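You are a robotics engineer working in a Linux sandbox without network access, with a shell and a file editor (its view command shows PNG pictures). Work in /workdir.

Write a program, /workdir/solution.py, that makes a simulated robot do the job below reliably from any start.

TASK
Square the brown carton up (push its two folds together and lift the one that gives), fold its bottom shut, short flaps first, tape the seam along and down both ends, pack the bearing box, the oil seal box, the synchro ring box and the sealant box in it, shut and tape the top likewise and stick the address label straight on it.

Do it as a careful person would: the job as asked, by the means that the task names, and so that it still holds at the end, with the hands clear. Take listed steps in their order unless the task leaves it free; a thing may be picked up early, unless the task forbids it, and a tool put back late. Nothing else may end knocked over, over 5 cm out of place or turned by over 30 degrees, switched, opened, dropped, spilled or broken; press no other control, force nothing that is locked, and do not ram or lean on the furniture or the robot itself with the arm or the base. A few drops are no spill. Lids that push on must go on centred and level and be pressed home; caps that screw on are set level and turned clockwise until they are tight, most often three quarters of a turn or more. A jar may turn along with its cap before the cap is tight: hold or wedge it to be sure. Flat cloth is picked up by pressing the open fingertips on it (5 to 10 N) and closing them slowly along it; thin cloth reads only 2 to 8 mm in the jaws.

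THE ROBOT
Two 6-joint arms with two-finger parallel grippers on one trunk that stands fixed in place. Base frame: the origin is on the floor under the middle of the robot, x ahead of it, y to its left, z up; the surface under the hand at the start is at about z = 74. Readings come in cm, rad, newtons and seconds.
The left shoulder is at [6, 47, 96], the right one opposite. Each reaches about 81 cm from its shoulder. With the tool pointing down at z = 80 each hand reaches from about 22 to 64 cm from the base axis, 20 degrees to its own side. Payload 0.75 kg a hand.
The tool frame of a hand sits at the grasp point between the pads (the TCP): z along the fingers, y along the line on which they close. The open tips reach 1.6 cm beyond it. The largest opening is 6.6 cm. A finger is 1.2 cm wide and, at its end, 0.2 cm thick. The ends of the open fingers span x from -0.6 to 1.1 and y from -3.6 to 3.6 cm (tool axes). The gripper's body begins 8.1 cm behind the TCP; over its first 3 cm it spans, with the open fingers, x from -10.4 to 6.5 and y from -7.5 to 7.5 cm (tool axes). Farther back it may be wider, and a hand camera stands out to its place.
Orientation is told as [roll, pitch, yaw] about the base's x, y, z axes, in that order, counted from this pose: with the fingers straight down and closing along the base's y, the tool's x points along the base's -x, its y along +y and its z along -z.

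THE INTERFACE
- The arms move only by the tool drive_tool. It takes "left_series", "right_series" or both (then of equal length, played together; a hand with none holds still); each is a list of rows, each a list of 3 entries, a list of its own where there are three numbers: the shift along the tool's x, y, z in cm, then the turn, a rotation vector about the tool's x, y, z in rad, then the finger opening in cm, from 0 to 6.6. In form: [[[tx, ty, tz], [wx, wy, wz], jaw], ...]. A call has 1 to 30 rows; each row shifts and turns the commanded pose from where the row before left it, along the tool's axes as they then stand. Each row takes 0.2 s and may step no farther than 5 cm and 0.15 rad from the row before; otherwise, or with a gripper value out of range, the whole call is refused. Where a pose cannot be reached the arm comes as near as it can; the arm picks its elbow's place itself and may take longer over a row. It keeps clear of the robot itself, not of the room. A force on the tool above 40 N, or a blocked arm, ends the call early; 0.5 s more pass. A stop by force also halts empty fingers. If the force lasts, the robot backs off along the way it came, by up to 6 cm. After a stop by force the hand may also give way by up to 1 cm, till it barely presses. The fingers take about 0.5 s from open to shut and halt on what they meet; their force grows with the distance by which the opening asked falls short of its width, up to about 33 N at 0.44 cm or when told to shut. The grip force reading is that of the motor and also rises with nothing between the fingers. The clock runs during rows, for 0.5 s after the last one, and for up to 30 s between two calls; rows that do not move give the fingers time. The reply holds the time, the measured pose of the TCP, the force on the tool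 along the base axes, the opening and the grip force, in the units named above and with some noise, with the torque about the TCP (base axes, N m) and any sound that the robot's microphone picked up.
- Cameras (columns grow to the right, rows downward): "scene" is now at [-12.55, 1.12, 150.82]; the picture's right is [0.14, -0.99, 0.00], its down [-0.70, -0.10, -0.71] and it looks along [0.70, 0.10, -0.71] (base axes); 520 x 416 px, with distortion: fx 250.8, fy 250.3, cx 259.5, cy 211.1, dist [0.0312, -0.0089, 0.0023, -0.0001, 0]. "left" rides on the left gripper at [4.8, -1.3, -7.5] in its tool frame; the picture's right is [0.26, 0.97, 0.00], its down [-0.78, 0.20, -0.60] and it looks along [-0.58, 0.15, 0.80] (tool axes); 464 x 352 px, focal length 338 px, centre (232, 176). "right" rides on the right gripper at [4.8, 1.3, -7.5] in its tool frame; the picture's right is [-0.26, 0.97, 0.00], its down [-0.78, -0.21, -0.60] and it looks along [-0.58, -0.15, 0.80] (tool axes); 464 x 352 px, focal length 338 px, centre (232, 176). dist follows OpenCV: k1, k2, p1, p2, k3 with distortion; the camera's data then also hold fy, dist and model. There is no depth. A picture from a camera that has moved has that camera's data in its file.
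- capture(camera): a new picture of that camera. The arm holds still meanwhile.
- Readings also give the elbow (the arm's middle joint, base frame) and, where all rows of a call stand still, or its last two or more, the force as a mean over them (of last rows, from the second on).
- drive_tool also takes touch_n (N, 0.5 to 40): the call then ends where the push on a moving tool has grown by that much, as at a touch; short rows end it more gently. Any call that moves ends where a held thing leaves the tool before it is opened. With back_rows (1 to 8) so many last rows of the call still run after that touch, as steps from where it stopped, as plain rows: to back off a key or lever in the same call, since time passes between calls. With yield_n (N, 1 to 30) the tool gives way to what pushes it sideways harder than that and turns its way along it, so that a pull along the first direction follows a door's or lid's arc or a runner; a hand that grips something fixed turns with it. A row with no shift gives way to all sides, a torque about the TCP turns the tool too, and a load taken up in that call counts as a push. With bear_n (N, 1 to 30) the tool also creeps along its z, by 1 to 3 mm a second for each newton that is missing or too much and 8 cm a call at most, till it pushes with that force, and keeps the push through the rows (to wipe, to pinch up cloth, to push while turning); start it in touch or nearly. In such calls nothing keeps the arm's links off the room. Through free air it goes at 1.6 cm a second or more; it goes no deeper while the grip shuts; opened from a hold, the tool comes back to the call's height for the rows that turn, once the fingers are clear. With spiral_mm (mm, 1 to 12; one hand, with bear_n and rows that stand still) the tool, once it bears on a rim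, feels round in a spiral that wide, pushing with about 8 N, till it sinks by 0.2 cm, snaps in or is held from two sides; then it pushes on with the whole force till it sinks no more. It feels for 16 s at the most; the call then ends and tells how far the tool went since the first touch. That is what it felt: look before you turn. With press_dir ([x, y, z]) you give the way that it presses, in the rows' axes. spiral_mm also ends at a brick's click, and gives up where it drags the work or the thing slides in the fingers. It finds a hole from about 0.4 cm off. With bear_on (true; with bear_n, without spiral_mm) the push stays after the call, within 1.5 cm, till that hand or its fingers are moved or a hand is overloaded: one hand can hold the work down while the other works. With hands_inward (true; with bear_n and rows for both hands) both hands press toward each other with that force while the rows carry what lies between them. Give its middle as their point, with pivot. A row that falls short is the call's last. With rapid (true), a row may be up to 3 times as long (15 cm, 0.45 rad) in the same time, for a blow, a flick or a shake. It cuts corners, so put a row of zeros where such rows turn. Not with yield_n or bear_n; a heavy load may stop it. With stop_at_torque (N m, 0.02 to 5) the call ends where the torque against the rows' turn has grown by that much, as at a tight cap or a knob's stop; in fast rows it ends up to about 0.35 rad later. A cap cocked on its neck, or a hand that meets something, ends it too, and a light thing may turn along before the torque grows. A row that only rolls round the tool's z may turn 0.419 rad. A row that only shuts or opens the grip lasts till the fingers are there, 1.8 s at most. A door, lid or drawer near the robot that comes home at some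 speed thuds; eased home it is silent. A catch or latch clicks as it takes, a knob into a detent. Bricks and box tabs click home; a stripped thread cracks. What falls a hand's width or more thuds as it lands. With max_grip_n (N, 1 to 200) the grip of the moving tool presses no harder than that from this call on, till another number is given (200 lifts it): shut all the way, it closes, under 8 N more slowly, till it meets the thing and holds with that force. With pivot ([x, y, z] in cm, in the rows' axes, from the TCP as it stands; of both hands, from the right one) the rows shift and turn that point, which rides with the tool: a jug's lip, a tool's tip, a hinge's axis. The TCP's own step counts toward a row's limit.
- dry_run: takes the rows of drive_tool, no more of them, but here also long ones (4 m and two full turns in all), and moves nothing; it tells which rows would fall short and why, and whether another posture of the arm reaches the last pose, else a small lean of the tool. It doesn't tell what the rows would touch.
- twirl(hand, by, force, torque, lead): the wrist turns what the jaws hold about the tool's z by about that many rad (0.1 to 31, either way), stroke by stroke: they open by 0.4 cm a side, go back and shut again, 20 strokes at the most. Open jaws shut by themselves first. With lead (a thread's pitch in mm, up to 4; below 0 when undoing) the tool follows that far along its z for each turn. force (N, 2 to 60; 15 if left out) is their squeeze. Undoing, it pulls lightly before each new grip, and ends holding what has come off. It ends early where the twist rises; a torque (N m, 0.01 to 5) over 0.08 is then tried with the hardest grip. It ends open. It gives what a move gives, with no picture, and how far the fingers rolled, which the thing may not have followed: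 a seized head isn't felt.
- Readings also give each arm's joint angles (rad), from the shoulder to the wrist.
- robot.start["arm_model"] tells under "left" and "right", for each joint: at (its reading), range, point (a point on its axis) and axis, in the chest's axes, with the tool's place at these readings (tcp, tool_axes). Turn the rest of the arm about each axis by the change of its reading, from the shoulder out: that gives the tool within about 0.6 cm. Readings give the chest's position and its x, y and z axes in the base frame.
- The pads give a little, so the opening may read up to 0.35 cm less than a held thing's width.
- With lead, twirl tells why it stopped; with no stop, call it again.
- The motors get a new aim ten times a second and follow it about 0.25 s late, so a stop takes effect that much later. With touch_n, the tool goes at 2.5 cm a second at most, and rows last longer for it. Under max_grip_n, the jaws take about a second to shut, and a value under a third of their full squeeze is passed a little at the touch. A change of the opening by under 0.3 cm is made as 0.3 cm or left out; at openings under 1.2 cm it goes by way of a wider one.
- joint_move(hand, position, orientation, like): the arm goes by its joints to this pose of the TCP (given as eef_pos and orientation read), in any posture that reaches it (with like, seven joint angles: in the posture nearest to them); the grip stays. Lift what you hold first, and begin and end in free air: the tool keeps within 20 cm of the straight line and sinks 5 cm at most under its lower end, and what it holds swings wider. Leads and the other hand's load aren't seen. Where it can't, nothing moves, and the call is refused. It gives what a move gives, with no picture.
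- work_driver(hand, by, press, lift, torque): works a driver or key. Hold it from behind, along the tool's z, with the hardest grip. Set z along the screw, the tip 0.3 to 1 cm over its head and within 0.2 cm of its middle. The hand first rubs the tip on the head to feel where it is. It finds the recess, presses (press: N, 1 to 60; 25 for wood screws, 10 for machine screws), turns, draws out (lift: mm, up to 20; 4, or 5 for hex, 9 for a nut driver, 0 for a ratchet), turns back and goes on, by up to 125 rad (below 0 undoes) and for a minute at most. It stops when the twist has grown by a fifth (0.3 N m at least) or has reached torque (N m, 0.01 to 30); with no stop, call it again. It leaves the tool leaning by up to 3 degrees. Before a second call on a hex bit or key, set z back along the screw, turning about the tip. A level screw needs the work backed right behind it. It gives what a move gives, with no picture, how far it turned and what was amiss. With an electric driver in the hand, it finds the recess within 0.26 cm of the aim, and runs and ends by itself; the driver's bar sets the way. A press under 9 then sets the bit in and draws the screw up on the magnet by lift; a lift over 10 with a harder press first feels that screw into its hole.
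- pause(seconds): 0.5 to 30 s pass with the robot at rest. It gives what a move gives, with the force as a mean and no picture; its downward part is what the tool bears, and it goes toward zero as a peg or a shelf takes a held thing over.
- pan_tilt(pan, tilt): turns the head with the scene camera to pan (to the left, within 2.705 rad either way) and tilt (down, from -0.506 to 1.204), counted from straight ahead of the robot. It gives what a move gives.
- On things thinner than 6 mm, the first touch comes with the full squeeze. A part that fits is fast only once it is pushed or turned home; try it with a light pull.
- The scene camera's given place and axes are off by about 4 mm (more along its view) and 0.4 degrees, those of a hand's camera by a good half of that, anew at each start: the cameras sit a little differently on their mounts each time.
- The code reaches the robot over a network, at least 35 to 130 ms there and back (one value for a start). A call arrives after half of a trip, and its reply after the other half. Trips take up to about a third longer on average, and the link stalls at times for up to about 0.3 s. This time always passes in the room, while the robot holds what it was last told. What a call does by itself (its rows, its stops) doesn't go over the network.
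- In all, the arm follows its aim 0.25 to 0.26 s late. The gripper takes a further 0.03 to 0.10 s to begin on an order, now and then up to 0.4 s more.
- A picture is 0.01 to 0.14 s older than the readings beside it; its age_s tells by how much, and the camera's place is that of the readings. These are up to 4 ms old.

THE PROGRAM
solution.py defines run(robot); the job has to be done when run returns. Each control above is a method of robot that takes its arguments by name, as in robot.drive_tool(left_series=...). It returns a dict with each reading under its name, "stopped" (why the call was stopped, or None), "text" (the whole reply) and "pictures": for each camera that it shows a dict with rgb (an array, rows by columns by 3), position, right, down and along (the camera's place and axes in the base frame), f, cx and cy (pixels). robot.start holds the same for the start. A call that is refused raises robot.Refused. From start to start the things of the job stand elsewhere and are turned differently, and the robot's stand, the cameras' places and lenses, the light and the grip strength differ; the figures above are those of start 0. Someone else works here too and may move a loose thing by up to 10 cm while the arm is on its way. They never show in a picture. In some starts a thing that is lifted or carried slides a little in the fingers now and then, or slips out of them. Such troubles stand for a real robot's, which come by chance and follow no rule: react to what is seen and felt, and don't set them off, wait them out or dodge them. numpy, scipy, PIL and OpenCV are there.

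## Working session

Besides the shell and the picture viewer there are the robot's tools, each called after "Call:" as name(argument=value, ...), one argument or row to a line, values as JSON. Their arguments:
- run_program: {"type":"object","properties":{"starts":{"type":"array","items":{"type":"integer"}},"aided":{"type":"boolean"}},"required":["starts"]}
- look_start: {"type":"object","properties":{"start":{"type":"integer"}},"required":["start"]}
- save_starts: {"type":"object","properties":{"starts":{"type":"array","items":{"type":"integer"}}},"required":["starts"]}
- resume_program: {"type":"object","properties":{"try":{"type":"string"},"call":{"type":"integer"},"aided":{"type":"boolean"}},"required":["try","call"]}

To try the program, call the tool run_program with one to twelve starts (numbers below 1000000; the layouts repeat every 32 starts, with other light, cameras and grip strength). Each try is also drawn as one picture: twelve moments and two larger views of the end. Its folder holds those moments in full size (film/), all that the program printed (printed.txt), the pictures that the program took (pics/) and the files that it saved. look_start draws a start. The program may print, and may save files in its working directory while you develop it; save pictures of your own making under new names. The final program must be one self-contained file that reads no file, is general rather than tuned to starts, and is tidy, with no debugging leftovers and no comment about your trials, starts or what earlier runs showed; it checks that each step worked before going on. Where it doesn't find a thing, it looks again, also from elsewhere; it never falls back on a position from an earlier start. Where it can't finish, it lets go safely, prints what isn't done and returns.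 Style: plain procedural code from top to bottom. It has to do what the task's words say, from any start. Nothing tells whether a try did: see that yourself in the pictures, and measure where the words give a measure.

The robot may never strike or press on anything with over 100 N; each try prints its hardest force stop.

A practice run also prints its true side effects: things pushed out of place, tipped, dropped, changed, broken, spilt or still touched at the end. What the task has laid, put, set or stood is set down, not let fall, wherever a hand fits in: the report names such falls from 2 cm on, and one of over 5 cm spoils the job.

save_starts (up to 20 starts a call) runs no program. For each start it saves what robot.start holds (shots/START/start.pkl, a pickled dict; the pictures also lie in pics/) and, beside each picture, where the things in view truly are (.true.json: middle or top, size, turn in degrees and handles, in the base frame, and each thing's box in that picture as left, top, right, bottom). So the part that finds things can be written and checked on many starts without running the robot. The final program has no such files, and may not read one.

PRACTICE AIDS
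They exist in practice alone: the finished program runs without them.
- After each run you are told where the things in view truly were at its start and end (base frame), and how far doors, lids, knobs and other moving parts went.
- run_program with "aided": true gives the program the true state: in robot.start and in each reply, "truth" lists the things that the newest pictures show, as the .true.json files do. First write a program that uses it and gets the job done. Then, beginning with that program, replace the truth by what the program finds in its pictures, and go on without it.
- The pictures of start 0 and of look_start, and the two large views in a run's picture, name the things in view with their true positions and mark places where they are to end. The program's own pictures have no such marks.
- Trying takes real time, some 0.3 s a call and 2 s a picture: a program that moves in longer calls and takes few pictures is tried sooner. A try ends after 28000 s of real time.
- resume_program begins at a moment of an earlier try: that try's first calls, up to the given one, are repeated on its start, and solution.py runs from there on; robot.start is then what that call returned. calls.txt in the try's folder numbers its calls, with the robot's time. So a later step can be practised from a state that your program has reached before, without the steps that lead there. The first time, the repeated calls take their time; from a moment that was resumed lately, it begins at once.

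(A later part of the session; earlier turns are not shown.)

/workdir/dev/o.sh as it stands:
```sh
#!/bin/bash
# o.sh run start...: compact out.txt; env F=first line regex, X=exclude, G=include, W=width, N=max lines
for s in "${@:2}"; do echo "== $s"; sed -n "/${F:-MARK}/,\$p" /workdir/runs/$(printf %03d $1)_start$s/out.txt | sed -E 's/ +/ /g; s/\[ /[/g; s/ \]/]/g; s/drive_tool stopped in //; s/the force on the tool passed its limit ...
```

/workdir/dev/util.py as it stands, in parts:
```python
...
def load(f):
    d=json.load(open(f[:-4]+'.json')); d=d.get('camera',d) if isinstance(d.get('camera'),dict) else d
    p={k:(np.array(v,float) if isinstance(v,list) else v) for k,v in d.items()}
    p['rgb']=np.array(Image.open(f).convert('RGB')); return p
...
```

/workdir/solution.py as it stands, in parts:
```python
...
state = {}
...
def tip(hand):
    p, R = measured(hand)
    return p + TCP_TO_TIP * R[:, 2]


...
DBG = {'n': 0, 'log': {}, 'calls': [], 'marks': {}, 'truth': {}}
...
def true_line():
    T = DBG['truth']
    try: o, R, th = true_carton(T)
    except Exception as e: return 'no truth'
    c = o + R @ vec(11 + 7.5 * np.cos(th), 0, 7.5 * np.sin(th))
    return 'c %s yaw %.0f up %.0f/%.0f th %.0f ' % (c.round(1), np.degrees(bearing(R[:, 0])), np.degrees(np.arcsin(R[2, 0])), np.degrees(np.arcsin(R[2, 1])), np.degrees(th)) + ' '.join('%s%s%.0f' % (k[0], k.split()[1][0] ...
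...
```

```bash
cd /workdir; cat src/z_dbg.py; F="MARK 3" W=220 N=70 dev/o.sh 90 1
```

```text
# ================= development aids
import pickle, copy, glob, os, sys, time, warnings
warnings.simplefilter('ignore')
np.set_printoptions(precision=2, suppress=True, linewidth=190, legacy='1.25')
Rot = Rotation
DBG = {'n': 0, 'log': {}, 'calls': [], 'marks': {}, 'truth': {}}
DBGV = False
QUIET = True
FROM = ()
FIRST, LAST = 0, 99
class Proxy:
    def __init__(s, r): s.r = r; s.start = r.start; s.Refused = r.Refused
    def __getattr__(s, name):
        f = getattr(s.r, name)
        def g(**k):
            try: out = f(**k)
            except s.Refused as e:
                DBG['n'] += 1; print('REFUSED', name, str(e)[:200]); raise
            DBG['n'] += 1
            if out.get('stopped'): print('#%d STOP' % DBG['n'], name, out['stopped'][:110])
            if 'out of reach' in out['text']: print('#%d OUT OF REACH' % DBG['n'], [l[:150] for l in out['text'].split('\n') if 'out of reach' in l])
            snd = [l[:100] for l in out['text'].split('\n') if l.startswith('heard') and 'thud' in l]
            if snd: print('#%d' % DBG['n'], snd)
            DBG['calls'].append((DBG['n'], name, copy.deepcopy(state.get('aim')), {a: b for a, b in k.items() if 'series' not in a}, {a: b for a, b in out.items() if a != 'pictures'}, copy.deepcopy({a: state[a] for a in ('aim', 'goal', 'trim', 'jaw') if a in state})))
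            if 'truth' in out: DBG['truth'] = {t['name'].replace('brown carton ', ''): t for t in out['truth']}
            if name == 'capture': mark()
            return out
        return g
def mark(tag=''):
    DBG['log'][DBG['n']] = copy.deepcopy({k: ({a: b for a, b in v.items() if a != 'pictures'} if k == 'reply' else v) for k, v in state.items() if k != 'robot'})
    if tag: DBG['marks'][tag] = DBG['n']; print('MARK', tag, 'call', DBG['n'], 't %.0f' % state['reply'].get('clock', 0), 'cpu %.0f' % time.process_time())
def force(h):
    r = state['reply']; return np.array(r.get(h + '_mean force', r[h + '_contact_force']), float)
def rep(tag, *hands):
    mark()
    for h in hands or HANDS:
        p, R = measured(h); a, Ra = state['goal'][h]
        print('#%d %s %s tip' % (DBG['n'], tag, h[0]), tip(h).round(1), 'miss', (p - a).round(1), np.degrees(rotvec(R @ Ra.T)).round(0), 'trim', state['trim'][h][:3].round(1), 'F', force(h).round(0), 'gap', gap(h), 'q', joints(h).round(1))
def true_carton(T):
    th = None
    for k in ('left wall', 'right wall'):
        if k in T: th = np.radians(T[k]['now'])
    if 'back wall' in T: th = np.radians(180 - T['back wall']['now'])
    if th is None: th = np.pi / 2
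    X, Y, Z = np.eye(3); e = vec(np.cos(th), 0, np.sin(th)); ne = vec(-np.sin(th), 0, np.cos(th))
    mid = {'front': (11 * X - .175 * Z, -X, 5.05), 'right': (22 * X + 7.5 * e - .175 * ne, -e, 4.68), 'back': (11 * X + 15 * e + .175 * Z, X, 5.05), 'left': (7.5 * e + .175 * ne, e, 4.68)}
    m, w = [], []
    for n, (c, ax, d) in mid.items():
        for end, sg in (('bottom', -1), ('top', 1)):
            t = T.get('%s %s flap' % (n, end))
            if t: m += [c + sg * d * Y, c + sg * d * Y - sg * 6 * ax]; w += [vec(*t['pivot']), vec(*t['pivot']) + 6 * vec(*t['axis'])]
        t = T.get(n + ' wall')
        if t: m += [c, c - 6 * Y]; w += [vec(*t['centre']), vec(*t['centre']) + 6 * vec(*t['axis'])]
    assert len(m) > 2
    m, w = np.array(m), np.array(w)
    R = Rot.align_vectors(w - w.mean(0), m - m.mean(0))[0].as_matrix()
    o = w.mean(0) - R @ m.mean(0)
    return o, R, th
def true_line():
    T = DBG['truth']
    try: o, R, th = true_carton(T)
    except Exception as e: return 'no truth'
    c = o + R @ vec(11 + 7.5 * np.cos(th), 0, 7.5 * np.sin(th))
    return 'c %s yaw %.0f up %.0f/%.0f th %.0f ' % (c.round(1), np.degrees(bearing(R[:, 0])), np.degrees(np.arcsin(R[2, 0])), np.degrees(np.arcsin(R[2, 1])), np.degrees(th)) + ' '.join('%s%s%.0f' % (k[0], k.split()[1][0].upper(), t['now']) for k, t in sorted(T.items()) if 'flap' in k and abs(t['now']) > 1.5)
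def brief(tag='', *hands):
    mark(); print('#%d' % DBG['n'], tag, true_line(), *['%s %s' % (h[0], tip(h).round(1)) for h in hands])
def saw(c, ranges):
    print('#%d SAW' % DBG['n'], c['place'][:2].round(1), 'yaw %.0f share %.2f' % (np.degrees(c['yaw']), c['share']), *['%s %.0f' % (k, c[k]) for k in ranges], '|', true_line())
def tape_st(tag):
    top, f = carton_pose(); top = top + 5.4 * UP
    T = DBG['truth']; B = np.stack([f, np.cross(UP, f), UP]); p, R = measured('right'); o, Gm = held_gun(state['hold'])
    true = ''
    if 'red tape gun' in T:
        t = T['red tape gun']; d = vec(*t['centre']) - vec(*t['handles'][0])
        G = Rot.align_vectors([d, Gm[:, 1]], [vec(9.35, 1.7, 0), vec(0, 1, 0)], weights=[1, 10])[0].as_matrix()
        true = (B @ (vec(*t['centre']) + G @ vec(14.15, -5.05, 0) - top)).round(1)
    mark(); print('#%d' % DBG['n'], tag, 'nom', (B @ (o - top)).round(1), 'true', true, 'tz %.1f' % state['trim']['right'][2], gap('right'), true_line().split(' th ')[0][2:], DBG.pop('tape', ''))
def true_of(name):
    t = DBG['truth'].get(name); return t and (t['centre'], t['yaw'], t.get('tilt'))
real_run = main = run
def run(robot):
    robot = Proxy(robot)
    out = sys.stdout; sys.stdout = open('out.txt', 'w', buffering=1)
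    try:
        if FROM:
            if isinstance(FROM, dict):
                st = int(os.getcwd().split('start')[-1]); globals()['FROM'] = (FROM[st][0], st, FROM[st][1])
                if len(FROM) and 'STEP' in globals(): globals()['FIRST'] = STEP[st]
            begin(robot)
            d = glob.glob('/workdir/runs/%03d_start%d' % FROM[:2])[0]
            old = pickle.load(open(d + '/log.pkl', 'rb'))
            state.update(old['log'][max(k for k in old['log'] if k <= FROM[2])]); DBG['n'] = FROM[2]
            if FROM[2] not in old['log']:
                c = [c for c in old['calls'] if c[0] == FROM[2]][0]
                state.update(c[5] if len(c) > 5 else dict(aim=c[2]))
            DBG['log'] = {k: v for k, v in old['log'].items() if k <= FROM[2]}
            if 'left_eef_pos' in robot.start: state['reply'] = robot.start
            globals()['begin'] = lambda robot: None
            main(robot)
        else: real_run(robot)
    except Failed as e: print('FAILED', e)
    except Exception:
        import traceback; print('CRASH', traceback.format_exc()[-900:])
    finally:
        if QUIET: robot.r.pan_tilt(pan=2.6, tilt=-0.4)
        mark(); pickle.dump(DBG, open('log.pkl', 'wb')); sys.stdout.close(); sys.stdout = out
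        print(open('out.txt').read().split('\n')[-2][:200])
== 1
MARK 3 shutting and taping its bottom call 79 t 107 cpu 8
#80 SAW [42.6 -11.1] yaw 3 0.38 walls 84 left -1 right 0 far -4 | c [42.9 -11 86.6] yaw -177 th 85 
#84 SAW [42.8 -11] yaw 3 0.42 | c [42.9 -10.8 86.6] yaw -177 th 85 
#91 out c [42.9 -10.2 87] yaw -177 up -0/-87 th 85 fB3 l [35.7 -5.4 100] r [56.2 -10.4 99]
#96 STOP row 3 (right hand):  40 N 
#99 deep c [42.2 -9.1 86.6] yaw 179 th 86 bB2 lB136 l [35.7 -5.3 99.6] r [48.5 -10.3 87.4]
#103 SAW [41.9 -9.9] yaw -2 0.41 walls 86 left 0 right 0 far 46 | c [42.1 -10.1 86.6] yaw 177 th 88 fT2 lB72
#107 SAW [41.9 -10.2] yaw -3 0.39 | c [42.1 -10.1 86.6] yaw 177 th 88 fT2 lB72
#114 out c [42.1 -9.4 87] yaw 177 up -0/-87 th 88 fB3 lB72 l [49.3 -3.9 100.2] r [28.3 -9.3 99.7]
#117 STOP row 5 (right hand):  46 N 
#122 deep c [44.2 -7.7 86.6] yaw -179 up 0/-89 th 87 fB-2 lB71 rB141 l [50 -3.3 99.7] r [35.3 -10 88.3]
#126 SAW [43.5 -9.1] yaw -1 0.51 walls 87 left 0 right 0 far 74 | c [43.7 -8.8 86.6] yaw 179 th 87 fT7 lB71 rB76
#130 SAW [43.5 -9.2] yaw -1 0.49 | c [43.7 -8.8 86.6] yaw 179 th 87 fT7 lB71 rB76
#140 hold c [43.8 -8 86.6] yaw 179 up -0/-89 th 88 bB-16 fB2 fT12 lB100 rB109 l [50.7 -3.5 99.8] r [45.9 -10.8 88.9]
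#141 left c [43.7 -7.7 86.5] yaw 179 up -0/-89 th 89 bB-19 bT-2 fB62 fT13 lB101 rB109 l [50.1 -9.6 95.8] r [45.9 -10.7 88.8]
#143 down c [43.2 -9.2 86.6] yaw -179 th 89 bB-6 bT8 fB82 lB89 rB89 l [49.8 -12.1 93.5] r [45.1 -11.4 101.2]
#146 SAW [43 -8.2] yaw 1 0.53 walls 88 left 41 right -7 near 80 far 90 | c [43.2 -8.2 86.6] yaw -180 th 89 bB-6 fB43 fT7 lB88 rB85
#150 SAW [43 -8.1] yaw 1 0.53 | c [43.2 -8.2 86.6] yaw -180 th 89 bB-6 fB43 fT7 lB88 rB85
#156 right c [42.9 -7.6 86.6] yaw 180 th 87 bB90 fB61 fT12 lB90 rB90 l [38.9 -8.7 96.4] r [47.7 -5.8 91.4]
#158 face c [42.7 -7.8 86.6] yaw 177 th 88 bB90 fB60 lB90 rB90 l [38.7 -8.8 96.5] r [47.1 -9.5 91.8]
#159 both c [42.7 -9.4 86.6] yaw 177 th 88 bB90 fB83 lB90 rB90 l [38.9 -11.4 93.8] r [47.1 -9.5 91.7]
#164 held c [42.7 -9.1 86.6] yaw 177 th 88 bB90 bT9 fB85 lB90 rB90 l [38.8 -11.1 93.3]
#165 SAW [42.4 -9.2] yaw -2 0.42 right 90 | c [42.7 -9.1 86.6] yaw 178 th 88 bB90 bT9 fB85 lB90 rB90
#166 STOP row 3 (left hand):  40 N 
 handle [18.12 -0.53 0.54 0.01 0.18] miss 1.0
 handle [18.05 -0.57 0.07 -0.02 0.2] miss 2.6
hold [17.43 -1.12 0.61] 0.38 bias [0.63 0.55 -0.53]
#187 hover nom [14.2 -13.8 -1] true [14.9 -13.3 -1] tz 1.8 2.16 [42.8 -8.7 86.6] yaw 178 
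 handle [18.11 -0.58 0.48 -0.01 0.16] miss 2.6
#192 beside nom [12.5 -0.1 -6.3] true [13.2 -0.2 -6.3] tz 3.5 2.16 [42.8 -8.7 86.6] yaw 178 14,-5 13,-5
#205 wall nom [8.4 -0.2 -4.9] true [10.3 0.1 -5] tz 3.1 2.21 [40.2 -7 86.6] yaw 178 12,-5 11,-5 11,-5 10,-5 9,-5 9,-5 8,-5 8,-5 7,-5
#209 on nom [7.6 0.1 -1.3] true [9.5 0.4 -1.5] tz 3.8 2.24 [39.6 -6.9 86.6] yaw 178 7,-5 7,-4 7,-2 7,-1
#212 over nom [10.1 -0.1 2.4] true [10.9 0 2.1] tz 3.2 2.16 [39.6 -6.8 86.6] yaw 178 12,-1 10,2
#217 top nom [1.7 -0.1 -2.3] true [5.1 -1.4 -1.7] tz -2.0 2.32 [35.4 -6.2 86.6] yaw 171 10,1 8,1 6,1 4,1 1,1
 handle [19.44 -0.01 3.44 -0.06 -0.46] miss 1.5
#229 STOP row 2 (right hand): the arm was blocked; the commanded pose is now the measured one
#231 STOP row 12 (right hand): the arm was blocked; the commanded pose is now the measured one
#232 top nom [-8.2 -1.8 -2.1] true [-2.1 0.3 0.3] tz -0.4 2.58 [29.5 -2.6 86.6] yaw 175 -2,1 -4,1 -6,1 -9,1 -10,1 -12,1 -12,1 -14,1
#234 STOP row 6 (right hand): the arm was blocked; the commanded pose is now the measured one
 handle [20.71 -0.99 -3.18 0.09 -0.04] miss 0.6
#239 lean nom [-13.2 0.5 -2.2] true [-13.6 -6.6 -1.9] tz -0.4 2.16 [29.6 -2.6 86.6] yaw 175 -14,-0 -13,-2
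#256 wall nom [-7.1 -0.1 -2.4] true [-7.6 -7.1 -2.1] tz -0.1 2.16 [29.4 -1.4 86.6] yaw 174 -12,-2 -11,-2 -11,-2 -10,-2 -9,-2 -9,-2 -8,-2 -8,-2 -7,-2
#259 on nom [-6 0.3 -4.2] true [-6.5 -6.7 -4] tz -0.4 2.16 [29.3 -1.4 86.6] yaw 174 -7,-2 -6,-3 -6,-4
#266 away nom [-16.4 -12 -1.8] true [-16.7 -16.6 -1.4] tz 0.0 2.16 [29.2 -1.6 86.6] yaw 173 -6,-4 -6,-4 -6,-4 -6,-4 -16,-2
 handle [20.37 -1.08 -1.5 0.03 0.2] miss 2.2
gun back ([47.3, -41.5, 76.9], -1.0, 0)
#280 SAW [29.1 -1.3] yaw -1 0.29 | no truth
tape [0.0, 0.1, 0.0]
Once more, as the tape does not cover the seam
#284 SAW [29.2 -1.3] yaw -1 0.49 walls 90 left 52 right 46 | no truth
#288 SAW [29.2 -1.3] yaw -1 0.44 | c [29.2 -1.2 86.6] yaw 179 th 90 bB48 fB53 lB87 rB88
#294 right c [30.1 -0.5 87] yaw -179 up 2/-87 th 90 bB78 fB90 lB90 rB90 l [26.3 -0.7 93.7] r [34.2 1.3 93.2]
#296 face c [29.3 -0.9 86.6] yaw -180 th 90 bB73 fB84 lB89 rB89 l [25.3 -1.3 93.9] r [34.4 -3.1 93.3]
#297 both c [29.4 -4 86.3] yaw -177 up -0/-89 th 89 bB80 bT20 fB91 lB102 lT2 rB98 l [25.5 -4.5 92.7] r [34.3 -3.1 92.7]
#299 held c [29.3 -4.3 86.3] yaw -177 up -1/-89 th 89 bB48 bT23 fB91 lB103 rB98 l [25.4 -4.8 92.6]
#300 SAW [28.8 -4.5] yaw 3 0.39 right 48 | c [29.3 -4.3 86.3] yaw -177 up -1/-89 th 89 bB48 bT23 fB91 fT-16 lB103 rB98
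Once more, as the long flaps do not stay shut
#304 SAW [29.4 -3.7] yaw 4 0.46 walls 87 left 64 right 44 | c [29.4 -3.4 86.8] yaw -176 up 0/-87 th 89 bB48 bT12 fB63 fT-5 lB88 rB88
#307 SAW [29.1 -2.9] yaw 8 0.42 | c [29.4 -3.2 86.6] yaw -174 th 89 bB48 bT10 fB53 fT-4 lB88 rB88
Once more, as the carton has been moved
#311 SAW [29.2 -3.1] yaw 7 0.43 walls 88 left -1 right 47 | c [29.4 -3.2 86.6] yaw -174 th 89 bB48 bT10 fB53 fT-4 lB88 rB88
#315 SAW [29.2 -3.2] yaw 7 0.42 | c [29.4 -3.2 86.6] yaw -174 th 89 bB48 bT10 fB53 lB88 rB88
#323 STOP row 3 (right hand):  42 N 
#325 STOP row 12 (right hand):  40 N 
#328 STOP row 6 (right hand):  46 N 
#330 STOP row 6 (right hand):  42 N 
#332 STOP row 6 (right hand):  40 N 
#333 hold c [29.4 -2.9 86.6] yaw -174 th 89 bB90 bT5 fB53 lB90 rB90 l [35 3.5 96.8] r [31.6 -2.3 94.4]
#334 left c [29.7 -3.2 86.6] yaw -175 th 89 bB90 bT8 fB68 lB90 rB90 l [36.6 -2.5 95.8] r [31.9 -2.7 94.3]
#336 down c [29.8 -5.1 86.5] yaw -174 up -0/-88 th 88 bB53 bT18 fB90 lB90 lT2 rB90 l [37 -5 92.8] r [31.5 -4.7 104.6]
```

```bash
cd /workdir; F="held c" W=200 N=28 dev/o.sh 90 2; F="MARK 3" W=190 N=10 dev/o.sh 90 0 4 5
```

```text
== 2
#159 held c [41.2 -9.9 86.6] yaw 175 th 89 bB90 bT12 fB87 lB90 rB90 l [37.6 -11.8 92.4]
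#160 SAW [40.9 -9.9] yaw -4 0.36 right 90 | c [41.2 -9.9 86.6] yaw 175 th 89 bB90 bT12 fB87 lB90 rB90
 handle [18.1 -1.65 -10.64 -0.28 0.57] miss 6.1
 handle [18.43 -0.66 1.21 -0 0.05] miss 2.2
hold [17.77 -0.67 1.59] 0.38 bias [0.66 0.01 -0.38]
#181 hover nom [14.1 -11.8 -1.1] true [13.3 -11.4 -1.4] tz 1.6 2.18 [41.1 -10.1 86.5] yaw 175 
 handle [18.2 -0.83 0.75 0.01 0.09] miss 2.8
#186 beside nom [13.6 -0.5 -6.2] true [13.1 0.6 -7] tz 2.4 2.18 [41.1 -10 86.5] yaw 176 14,-5 13,-5
#194 wall nom [9.7 -0 -5] true [12.7 1.6 -6] tz 2.9 2.45 [41.2 -9.2 86.6] yaw 175 12,-5 11,-5 11,-5 10,-5 9,-5 9,-5 8,-5
#198 on nom [9.7 0.1 -1.2] true [12.7 1.9 -2.2] tz 3.6 2.45 [41.2 -9.2 86.6] yaw 175 8,-5 8,-4 8,-2+ 8,-1
#201 over nom [10 -0.1 2.8] true [9.4 1.6 1.4] tz 2.7 2.19 [41.2 -9.2 86.6] yaw 175 12,-1 10,2
#206 top nom [1.3 -0.1 0.9] true [5 -0.2 0.8] tz -0.8 2.5 [41.1 -10.2 86.5] yaw 175 10,1+SNAP 8,1 6,1+ 4,1 1,1+
 handle [18.99 -0.31 -1.24 -0.35 -0.34] miss 1.8
#218 top nom [-13.1 0.1 -0] true [-9.3 1.4 1] tz -1.6 2.53 [41.2 -8.7 86.7] yaw 176 -2,1+ -4,1+ -6,1+ -9,1+ -10,1 -12,1+ -12,1 -14,1+
 handle [19.05 -0.68 1.22 0.11 -0.12] miss 0.7
#223 lean nom [-13.1 -0.1 -2.5] true [-13.9 -1.9 -4.9] tz 0.6 2.3 [41.2 -8.7 86.6] yaw 176 -14,-0 -13,-2
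#233 wall nom [-9.3 0.5 -2.4] true [-12 -0.6 -6.4] tz 1.1 2.52 [41.2 -8.4 86.6] yaw 175 -12,-2 -11,-2 -11,-2 -10,-2 -9,-2 -9,-2SNAP -8,-2 -8,-2 -7,-2
#236 on nom [-9.6 0.6 -3.9] true [-12.4 -0.5 -8.2] tz 0.0 2.55 [41.6 -8.4 86.6] yaw 176 -7,-2 -7,-3 -7,-4
#243 away nom [-16.3 -11.9 -1.5] true [-19.1 -10.1 -3.5] tz 0.8 2.36 [42.7 -8.2 86.6] yaw 178 -7,-4 -7,-4 -7,-4 -7,-4 -16,-2
 handle [19.04 -0.79 4.32 0.11 0.09] miss 1.6
gun back ([52.3, -48.5, 76.9], 0.0, 0)
#257 SAW [42.6 -8.7] yaw -1 0.38 | c [42.7 -8.8 86.6] yaw 178 th 89 bB90 rB90
tape [0.95, 1.0, 0.0]
Once more, as the tape does not reach down the near end
#261 SAW [42.4 -8.6] yaw -1 0.40 walls 87 left -18 right 53 | c [42.7 -8.8 86.6] yaw 178 th 89 bB90
#265 SAW [42.3 -8.6] yaw -1 0.38 | c [42.7 -8.8 86.6] yaw 178 th 89 bB90 fB90 rB90
#273 STOP row 5 (right hand):  40 N 
#275 STOP row 15 (right hand):  40 N 
== 0
MARK 3 shutting and taping its bottom call 78 t 106 cpu 10
#79 SAW [41.2 -11.1] yaw 7 0.44 walls 87 left 0 right 0 far -3 | c [41.4 -11.1 86.6] yaw -174 th 89 
#84 SAW [41.3 -11.2] yaw 7 0.43 | c [41.4 -11.1 86.6] yaw -174 th 89 
#91 out c [41.4 -10.5 86.9] yaw -174 up -0/-88 th 89 fB4 l [34.2 -5.9 99.8] r [54.7 -9.5 98.6]
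#96 STOP row 2 (right hand):  42 N 
#98 STOP row 12 (right hand):  40 N 
#99 deep c [40 -9.6 86.6] yaw 180 th 85 fB-3 lB56 l [34.2 -5.6 99.4] r [49.5 -10.2 92.8]
Once more, as the far short flap does not go in
#105 SAW [40.7 -0.4] yaw -16 0.22 walls 87 left 82 right 76 far 66 | c [39.2 -2.5 85.2] yaw -110 up -80/0 th 80 fB-2 lB24
#108 SAW [40.8 -0.7] yaw -17 0.24 walls 87 left 84 right 88 far 18 | no truth
== 4
MARK 3 shutting and taping its bottom call 80 t 108 cpu 7
#81 SAW [39.7 -10.1] yaw 7 0.46 walls 80 left 0 right -1 far -2 | c [40 -10.3 86.6] yaw -174 th 80 
#86 SAW [39.7 -10.2] yaw 7 0.44 | c [40 -10.3 86.6] yaw -174 th 80 
#93 out c [39.9 -9.7 87] yaw -174 up -0/-87 th 80 fB4 l [32.6 -4.9 99.8] r [53.2 -8.6 99]
#98 STOP row 3 (right hand):  40 N 
#101 STOP row 2 (right hand):  40 N 
#103 STOP row 13 (right hand):  40 N 
#104 deep c [37.9 -9.2 86.7] yaw -177 up -0/-89 th 68 fB-26 fT7 lB53 l [32.5 -4.5 98] r [47.7 -8.6 92.8]
Once more, as the far short flap does not go in
#110 SAW [39 -18.8] yaw 1 0.20 walls 78 left -38 right 86 far 48 | c [34.5 -0 84.4] yaw -120 up -65/-1 th 65 fB-13 lB23
== 5
MARK 3 shutting and taping its bottom call 67 t 95 cpu 10
#68 SAW [39.4 -11.3] yaw 7 0.41 walls 94 left 2 right -1 far -3 | c [39.7 -11.4 86.6] yaw -174 th 94 fT2
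#73 SAW [39.4 -11.4] yaw 7 0.42 | c [39.7 -11.5 86.6] yaw -174 th 94 fT2
#80 out c [39.1 -11.1 87] yaw -174 up -0/-87 th 90 fB2 l [32.2 -6.1 99.4] r [53 -9.8 99.2]
#86 STOP row 2 (right hand):  41 N 
#88 STOP row 12 (right hand):  40 N 
#89 deep c [37.9 -11 86.6] yaw -178 th 85 fB-4 fT2 lB56 l [32.3 -6 99.4] r [47.9 -10.5 92.2]
Once more, as the far short flap does not go in
#95 SAW [35.2 -0.9] yaw -16 0.19 walls 90 left 88 right 2 far 54 | c [34.2 -2.8 85.2] yaw -109 up -80/0 th 80 fB-2 lB24
#98 SAW [41.1 -1.9] yaw -18 0.26 walls 92 left 89 right -4 far 48 | no truth
```

```bash
cd /workdir; cat > /tmp/j1.py <<'E'
import pickle,sys,numpy as np
np.set_printoptions(precision=2,suppress=True,linewidth=200)
exec(open('/workdir/solution.py').read().split('real_run = main')[0])
d=pickle.load(open('/workdir/runs/%s/log.pkl'%sys.argv[1],'rb'))
for c in d['calls']:
    if int(sys.argv[2])<=c[0]<=int(sys.argv[3]) and 'truth' in c[4]:
        o=c[4]; DBG['truth']={t['name'].replace('brown carton ',''):t for t in o['truth']}
        if 'left_eef_pos' not in o: continue
        state['reply']=o
        print(c[0],true_line(),'| L',tip('left').round(1),np.round(o['left_contact_force']),'R',tip('right').round(1),np.round(o['right_contact_force']),'aimR',(c[5]['aim']['right'][0]+1.6*c[5]['aim']['right'][1][:,2]).round(1))
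if len(sys.argv)>4:
    for k,t in DBG['truth'].items():
        if 'flap' in k: print(k,t)
E
python3 /tmp/j1.py 090_start0 86 99 x | cut -c1-330; python3 /tmp/j1.py 090_start1 91 99
```

```text
86 c [ 41.4 -11.1  86.6] yaw -174 up 0/-90 th 89  | L [ 34.2  -6.6 100.4] [0. 1. 4.] R [ 54.5  -9.6 100.5] [-10.  -9.  -2.] aimR [ 54.8  -9.5 101.6]
87 c [ 41.4 -11.1  86.6] yaw -174 up 0/-90 th 89 fB6 | L [34.4 -7.2 99.8] [ 1. -1. 14.] R [ 54.5  -9.6 100.5] [-8. -8. -4.] aimR [ 54.8  -9.5 101.6]
88 c [ 41.4 -10.7  86.9] yaw -174 up -0/-88 th 89 fB4 | L [34.2 -6.2 99.8] [ 2. -4. 14.] R [ 54.5  -9.6 100.5] [-7. -8. -3.] aimR [ 54.8  -9.5 101.6]
89 c [ 41.4 -10.5  86.9] yaw -174 up -0/-88 th 89 fB4 | L [34.2 -6.  99.8] [ 2. -4. 15.] R [ 54.5  -9.6 100.5] [-7. -7. -4.] aimR [ 54.8  -9.5 101.6]
90 c [ 41.4 -10.5  86.9] yaw -174 up -0/-88 th 89 fB4 | L [34.2 -5.9 99.8] [ 2. -3. 15.] R [ 54.6  -9.4 100.1] [2. 2. 5.] aimR [ 54.8  -9.5 100.6]
91 c [ 41.4 -10.5  86.9] yaw -174 up -0/-88 th 89 fB4 | L [34.2 -5.9 99.8] [ 1. -4. 15.] R [54.7 -9.5 98.6] [8. 7. 2.] aimR [ 54.8  -9.6 100.1]
92 c [ 41.4 -10.5  86.9] yaw -174 up -0/-88 th 89 fB4 | L [34.2 -5.9 99.8] [ 1. -3. 15.] R [54.5 -9.7 98.3] [-11. -11.  -4.] aimR [54.7 -9.6 99.2]
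93 c [ 39.7 -10.4  86.6] yaw -174 up -0/-90 th 76 lB9 | L [34.2 -5.8 99.8] [ 1. -2. 16.] R [ 51.4 -10.   97.6] [10. 10. 12.] aimR [50.8 -9.9 97.4]
94 c [ 39.7 -11.   86.6] yaw -174 up 0/-90 th 76 fB-6 lB31 | L [34.3 -5.7 99.8] [-1.  4. 16.] R [ 48.9 -10.2  96.6] [ 2.  2. 33.] aimR [ 47.7 -10.2  93. ]
95 c [ 40.  -11.7  86.6] yaw -173 up -0/-90 th 76 fB-15 fT-2 lB53 | L [34.2 -5.7 99.5] [-1.  2. 14.] R [ 49.5 -10.7  92.8] [ 5.  0. 34.] aimR [ 46.7 -10.3  87.9]
96 c [ 40.1 -11.4  86.7] yaw -173 up -0/-90 th 77 fB-14 lB53 | L [34.1 -5.7 99.5] [-3.  2.  1.] R [ 49.5 -10.5  92.9] [-1. -2.  1.] aimR [45.5 -9.9 84.7]
97 c [ 40.  -10.   86.6] yaw 180 up -0/-90 th 85 fB-3 lB53 | L [34.1 -5.7 99.4] [ 2. -2.  9.] R [ 49.5 -10.6  92.9] [-3. -2. -1.] aimR [ 49.5 -10.5  92.9]
98 c [40.  -9.6 86.6] yaw 180 up -0/-90 th 85 fB-5 lB57 | L [34.2 -5.6 99.2] [-2.  2. -0.] R [ 49.4 -10.2  92.8] [-1. -1.  4.] aimR [45.5 -9.9 84.7]
99 c [40.  -9.6 86.6] yaw 180 up -0/-90 th 85 fB-3 lB56 | L [34.2 -5.6 99.4] [ 2. -2.  8.] R [ 49.5 -10.2  92.8] [-1. -0.  2.] aimR [ 49.4 -10.2  92.8]
left bottom flap {'name': 'brown carton left bottom flap', 'centre': [48.1, -9.4, 93.5], 'handles': [[45.4, -11.6, 95.1]], 'moves': 'turns', 'axis': [-0.09, -1.0, 0.0], 'pivot': [51.2, -9.7, 91.3], 'now': 55.7, 'shut_open': [90.0, 0.0]}
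right bottom flap {'name': 'brown carton right bottom flap', 'centre': [28.9, -9.5, 95.1], 'handles': [[29.1, -7.1, 98.1]], 'moves': 'turns', 'axis': [0.09, 1.0, 0.0], 'pivot': [28.9, -9.5, 91.3], 'now': -0.0, 'shut_open': [90.0, 0.0]}
front bottom flap {'name': 'brown carton front bottom flap', 'centre': [40.7, -1.8, 95.5], 'handles': [[44.3, -1.6, 98.5]], 'moves': 'turns', 'axis': [1.0, -0.01, 0.0], 'pivot': [40.7, -2.0, 91.7], 'now': -3.0, 'shut_open': [90.0, 0.0]}
back bottom flap {'name': 'brown carton back bottom flap', 'centre': [39.3, -17.3, 95.5], 'handles': [[35.8, -17.2, 98.5]], 'moves': 'turns', 'axis': [-1.0, 0.01, 0.0], 'pivot': [39.3, -17.3, 91.7], 'now': 0.0, 'shut_open': [90.0, 0.0]}
left top flap {'name': 'brown carton left top flap', 'centre': [51.2, -9.7, 78.1], 'handles': [[51.2, -9.7, 75.2]], 'moves': 'turns', 'axis': [0.09, 1.0, 0.0], 'pivot': [51.2, -9.7, 82.0], 'now': 0.0, 'shut_open': [90.0, 0.0]}
back top flap {'name': 'brown carton back top flap', 'centre': [39.3, -17.4, 77.8], 'handles': [[39.3, -17.4, 74.8]], 'moves': 'turns', 'axis': [1.0, -0.01, 0.0], 'pivot': [39.3, -17.3, 81.6], 'now': -1.4, 'shut_open': [90.0, 0.0]}
91 c [ 42.9 -10.2  87. ] yaw -177 up -0/-87 th 85 fB3 | L [ 35.7  -5.4 100. ] [-1. -1. 17.] R [ 56.2 -10.4  99. ] [6. 6. 3.] aimR [ 56.3 -10.3 100.3]
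92 c [ 42.9 -10.1  86.9] yaw -177 up -0/-88 th 85 fB3 | L [ 35.7  -5.4 100. ] [ 0.  0. 18.] R [ 55.9 -10.4  98.2] [-13. -11.  -2.] aimR [ 56.1 -10.3  99.1]
93 c [ 42.8 -10.   86.6] yaw -177 up -0/-90 th 84 lB24 | L [ 35.7  -5.4 100. ] [-0. -1. 17.] R [ 52.7 -10.5  97.1] [10.  9. 11.] aimR [ 52.3 -10.5  97.3]
94 c [ 42.9 -10.5  86.6] yaw -177 up -0/-90 th 84 bT4 fB-6 lB58 | L [35.7 -5.4 99.9] [ 0.  0. 18.] R [ 50.5 -11.3  93.9] [10.  7. 12.] aimR [ 49.3 -10.7  93.3]
95 c [ 42.8 -10.5  86.6] yaw -177 up 0/-90 th 84 bT4 fB-8 lB65 | L [35.8 -5.2 99.8] [-2.  2. 17.] R [ 50.5 -11.2  93.3] [ 9.  3. 27.] aimR [ 48.2 -10.2  90.4]
96 c [42.9 -9.7 86.6] yaw -177 up -0/-90 th 85 fB-9 lB71 | L [35.8 -5.2 99.4] [-1. -2.  1.] R [ 50.3 -10.4  93. ] [-2. -1.  3.] aimR [47.4 -9.8 86.7]
97 c [42.9 -9.5 86.6] yaw -178 up 0/-90 th 86 fB-4 lB70 | L [35.9 -5.3 99.6] [ 3. -4.  9.] R [ 50.3 -10.5  93. ] [-1. -0.  3.] aimR [ 50.3 -10.4  93. ]
98 c [42.8 -9.4 86.6] yaw -178 up 0/-90 th 86 bT-2 fB-4 lB75 | L [35.9 -5.2 99.6] [ 1. -1.  9.] R [ 50.3 -10.3  92.7] [-1. -5. 33.] aimR [47.4 -9.8 86.7]
99 c [42.2 -9.1 86.6] yaw 179 up 0/-90 th 86 bB2 lB136 | L [35.7 -5.3 99.6] [ 2. -3. 10.] R [ 48.5 -10.3  87.4] [-5. -8. 26.] aimR [ 46.8 -10.1  83.5]
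```

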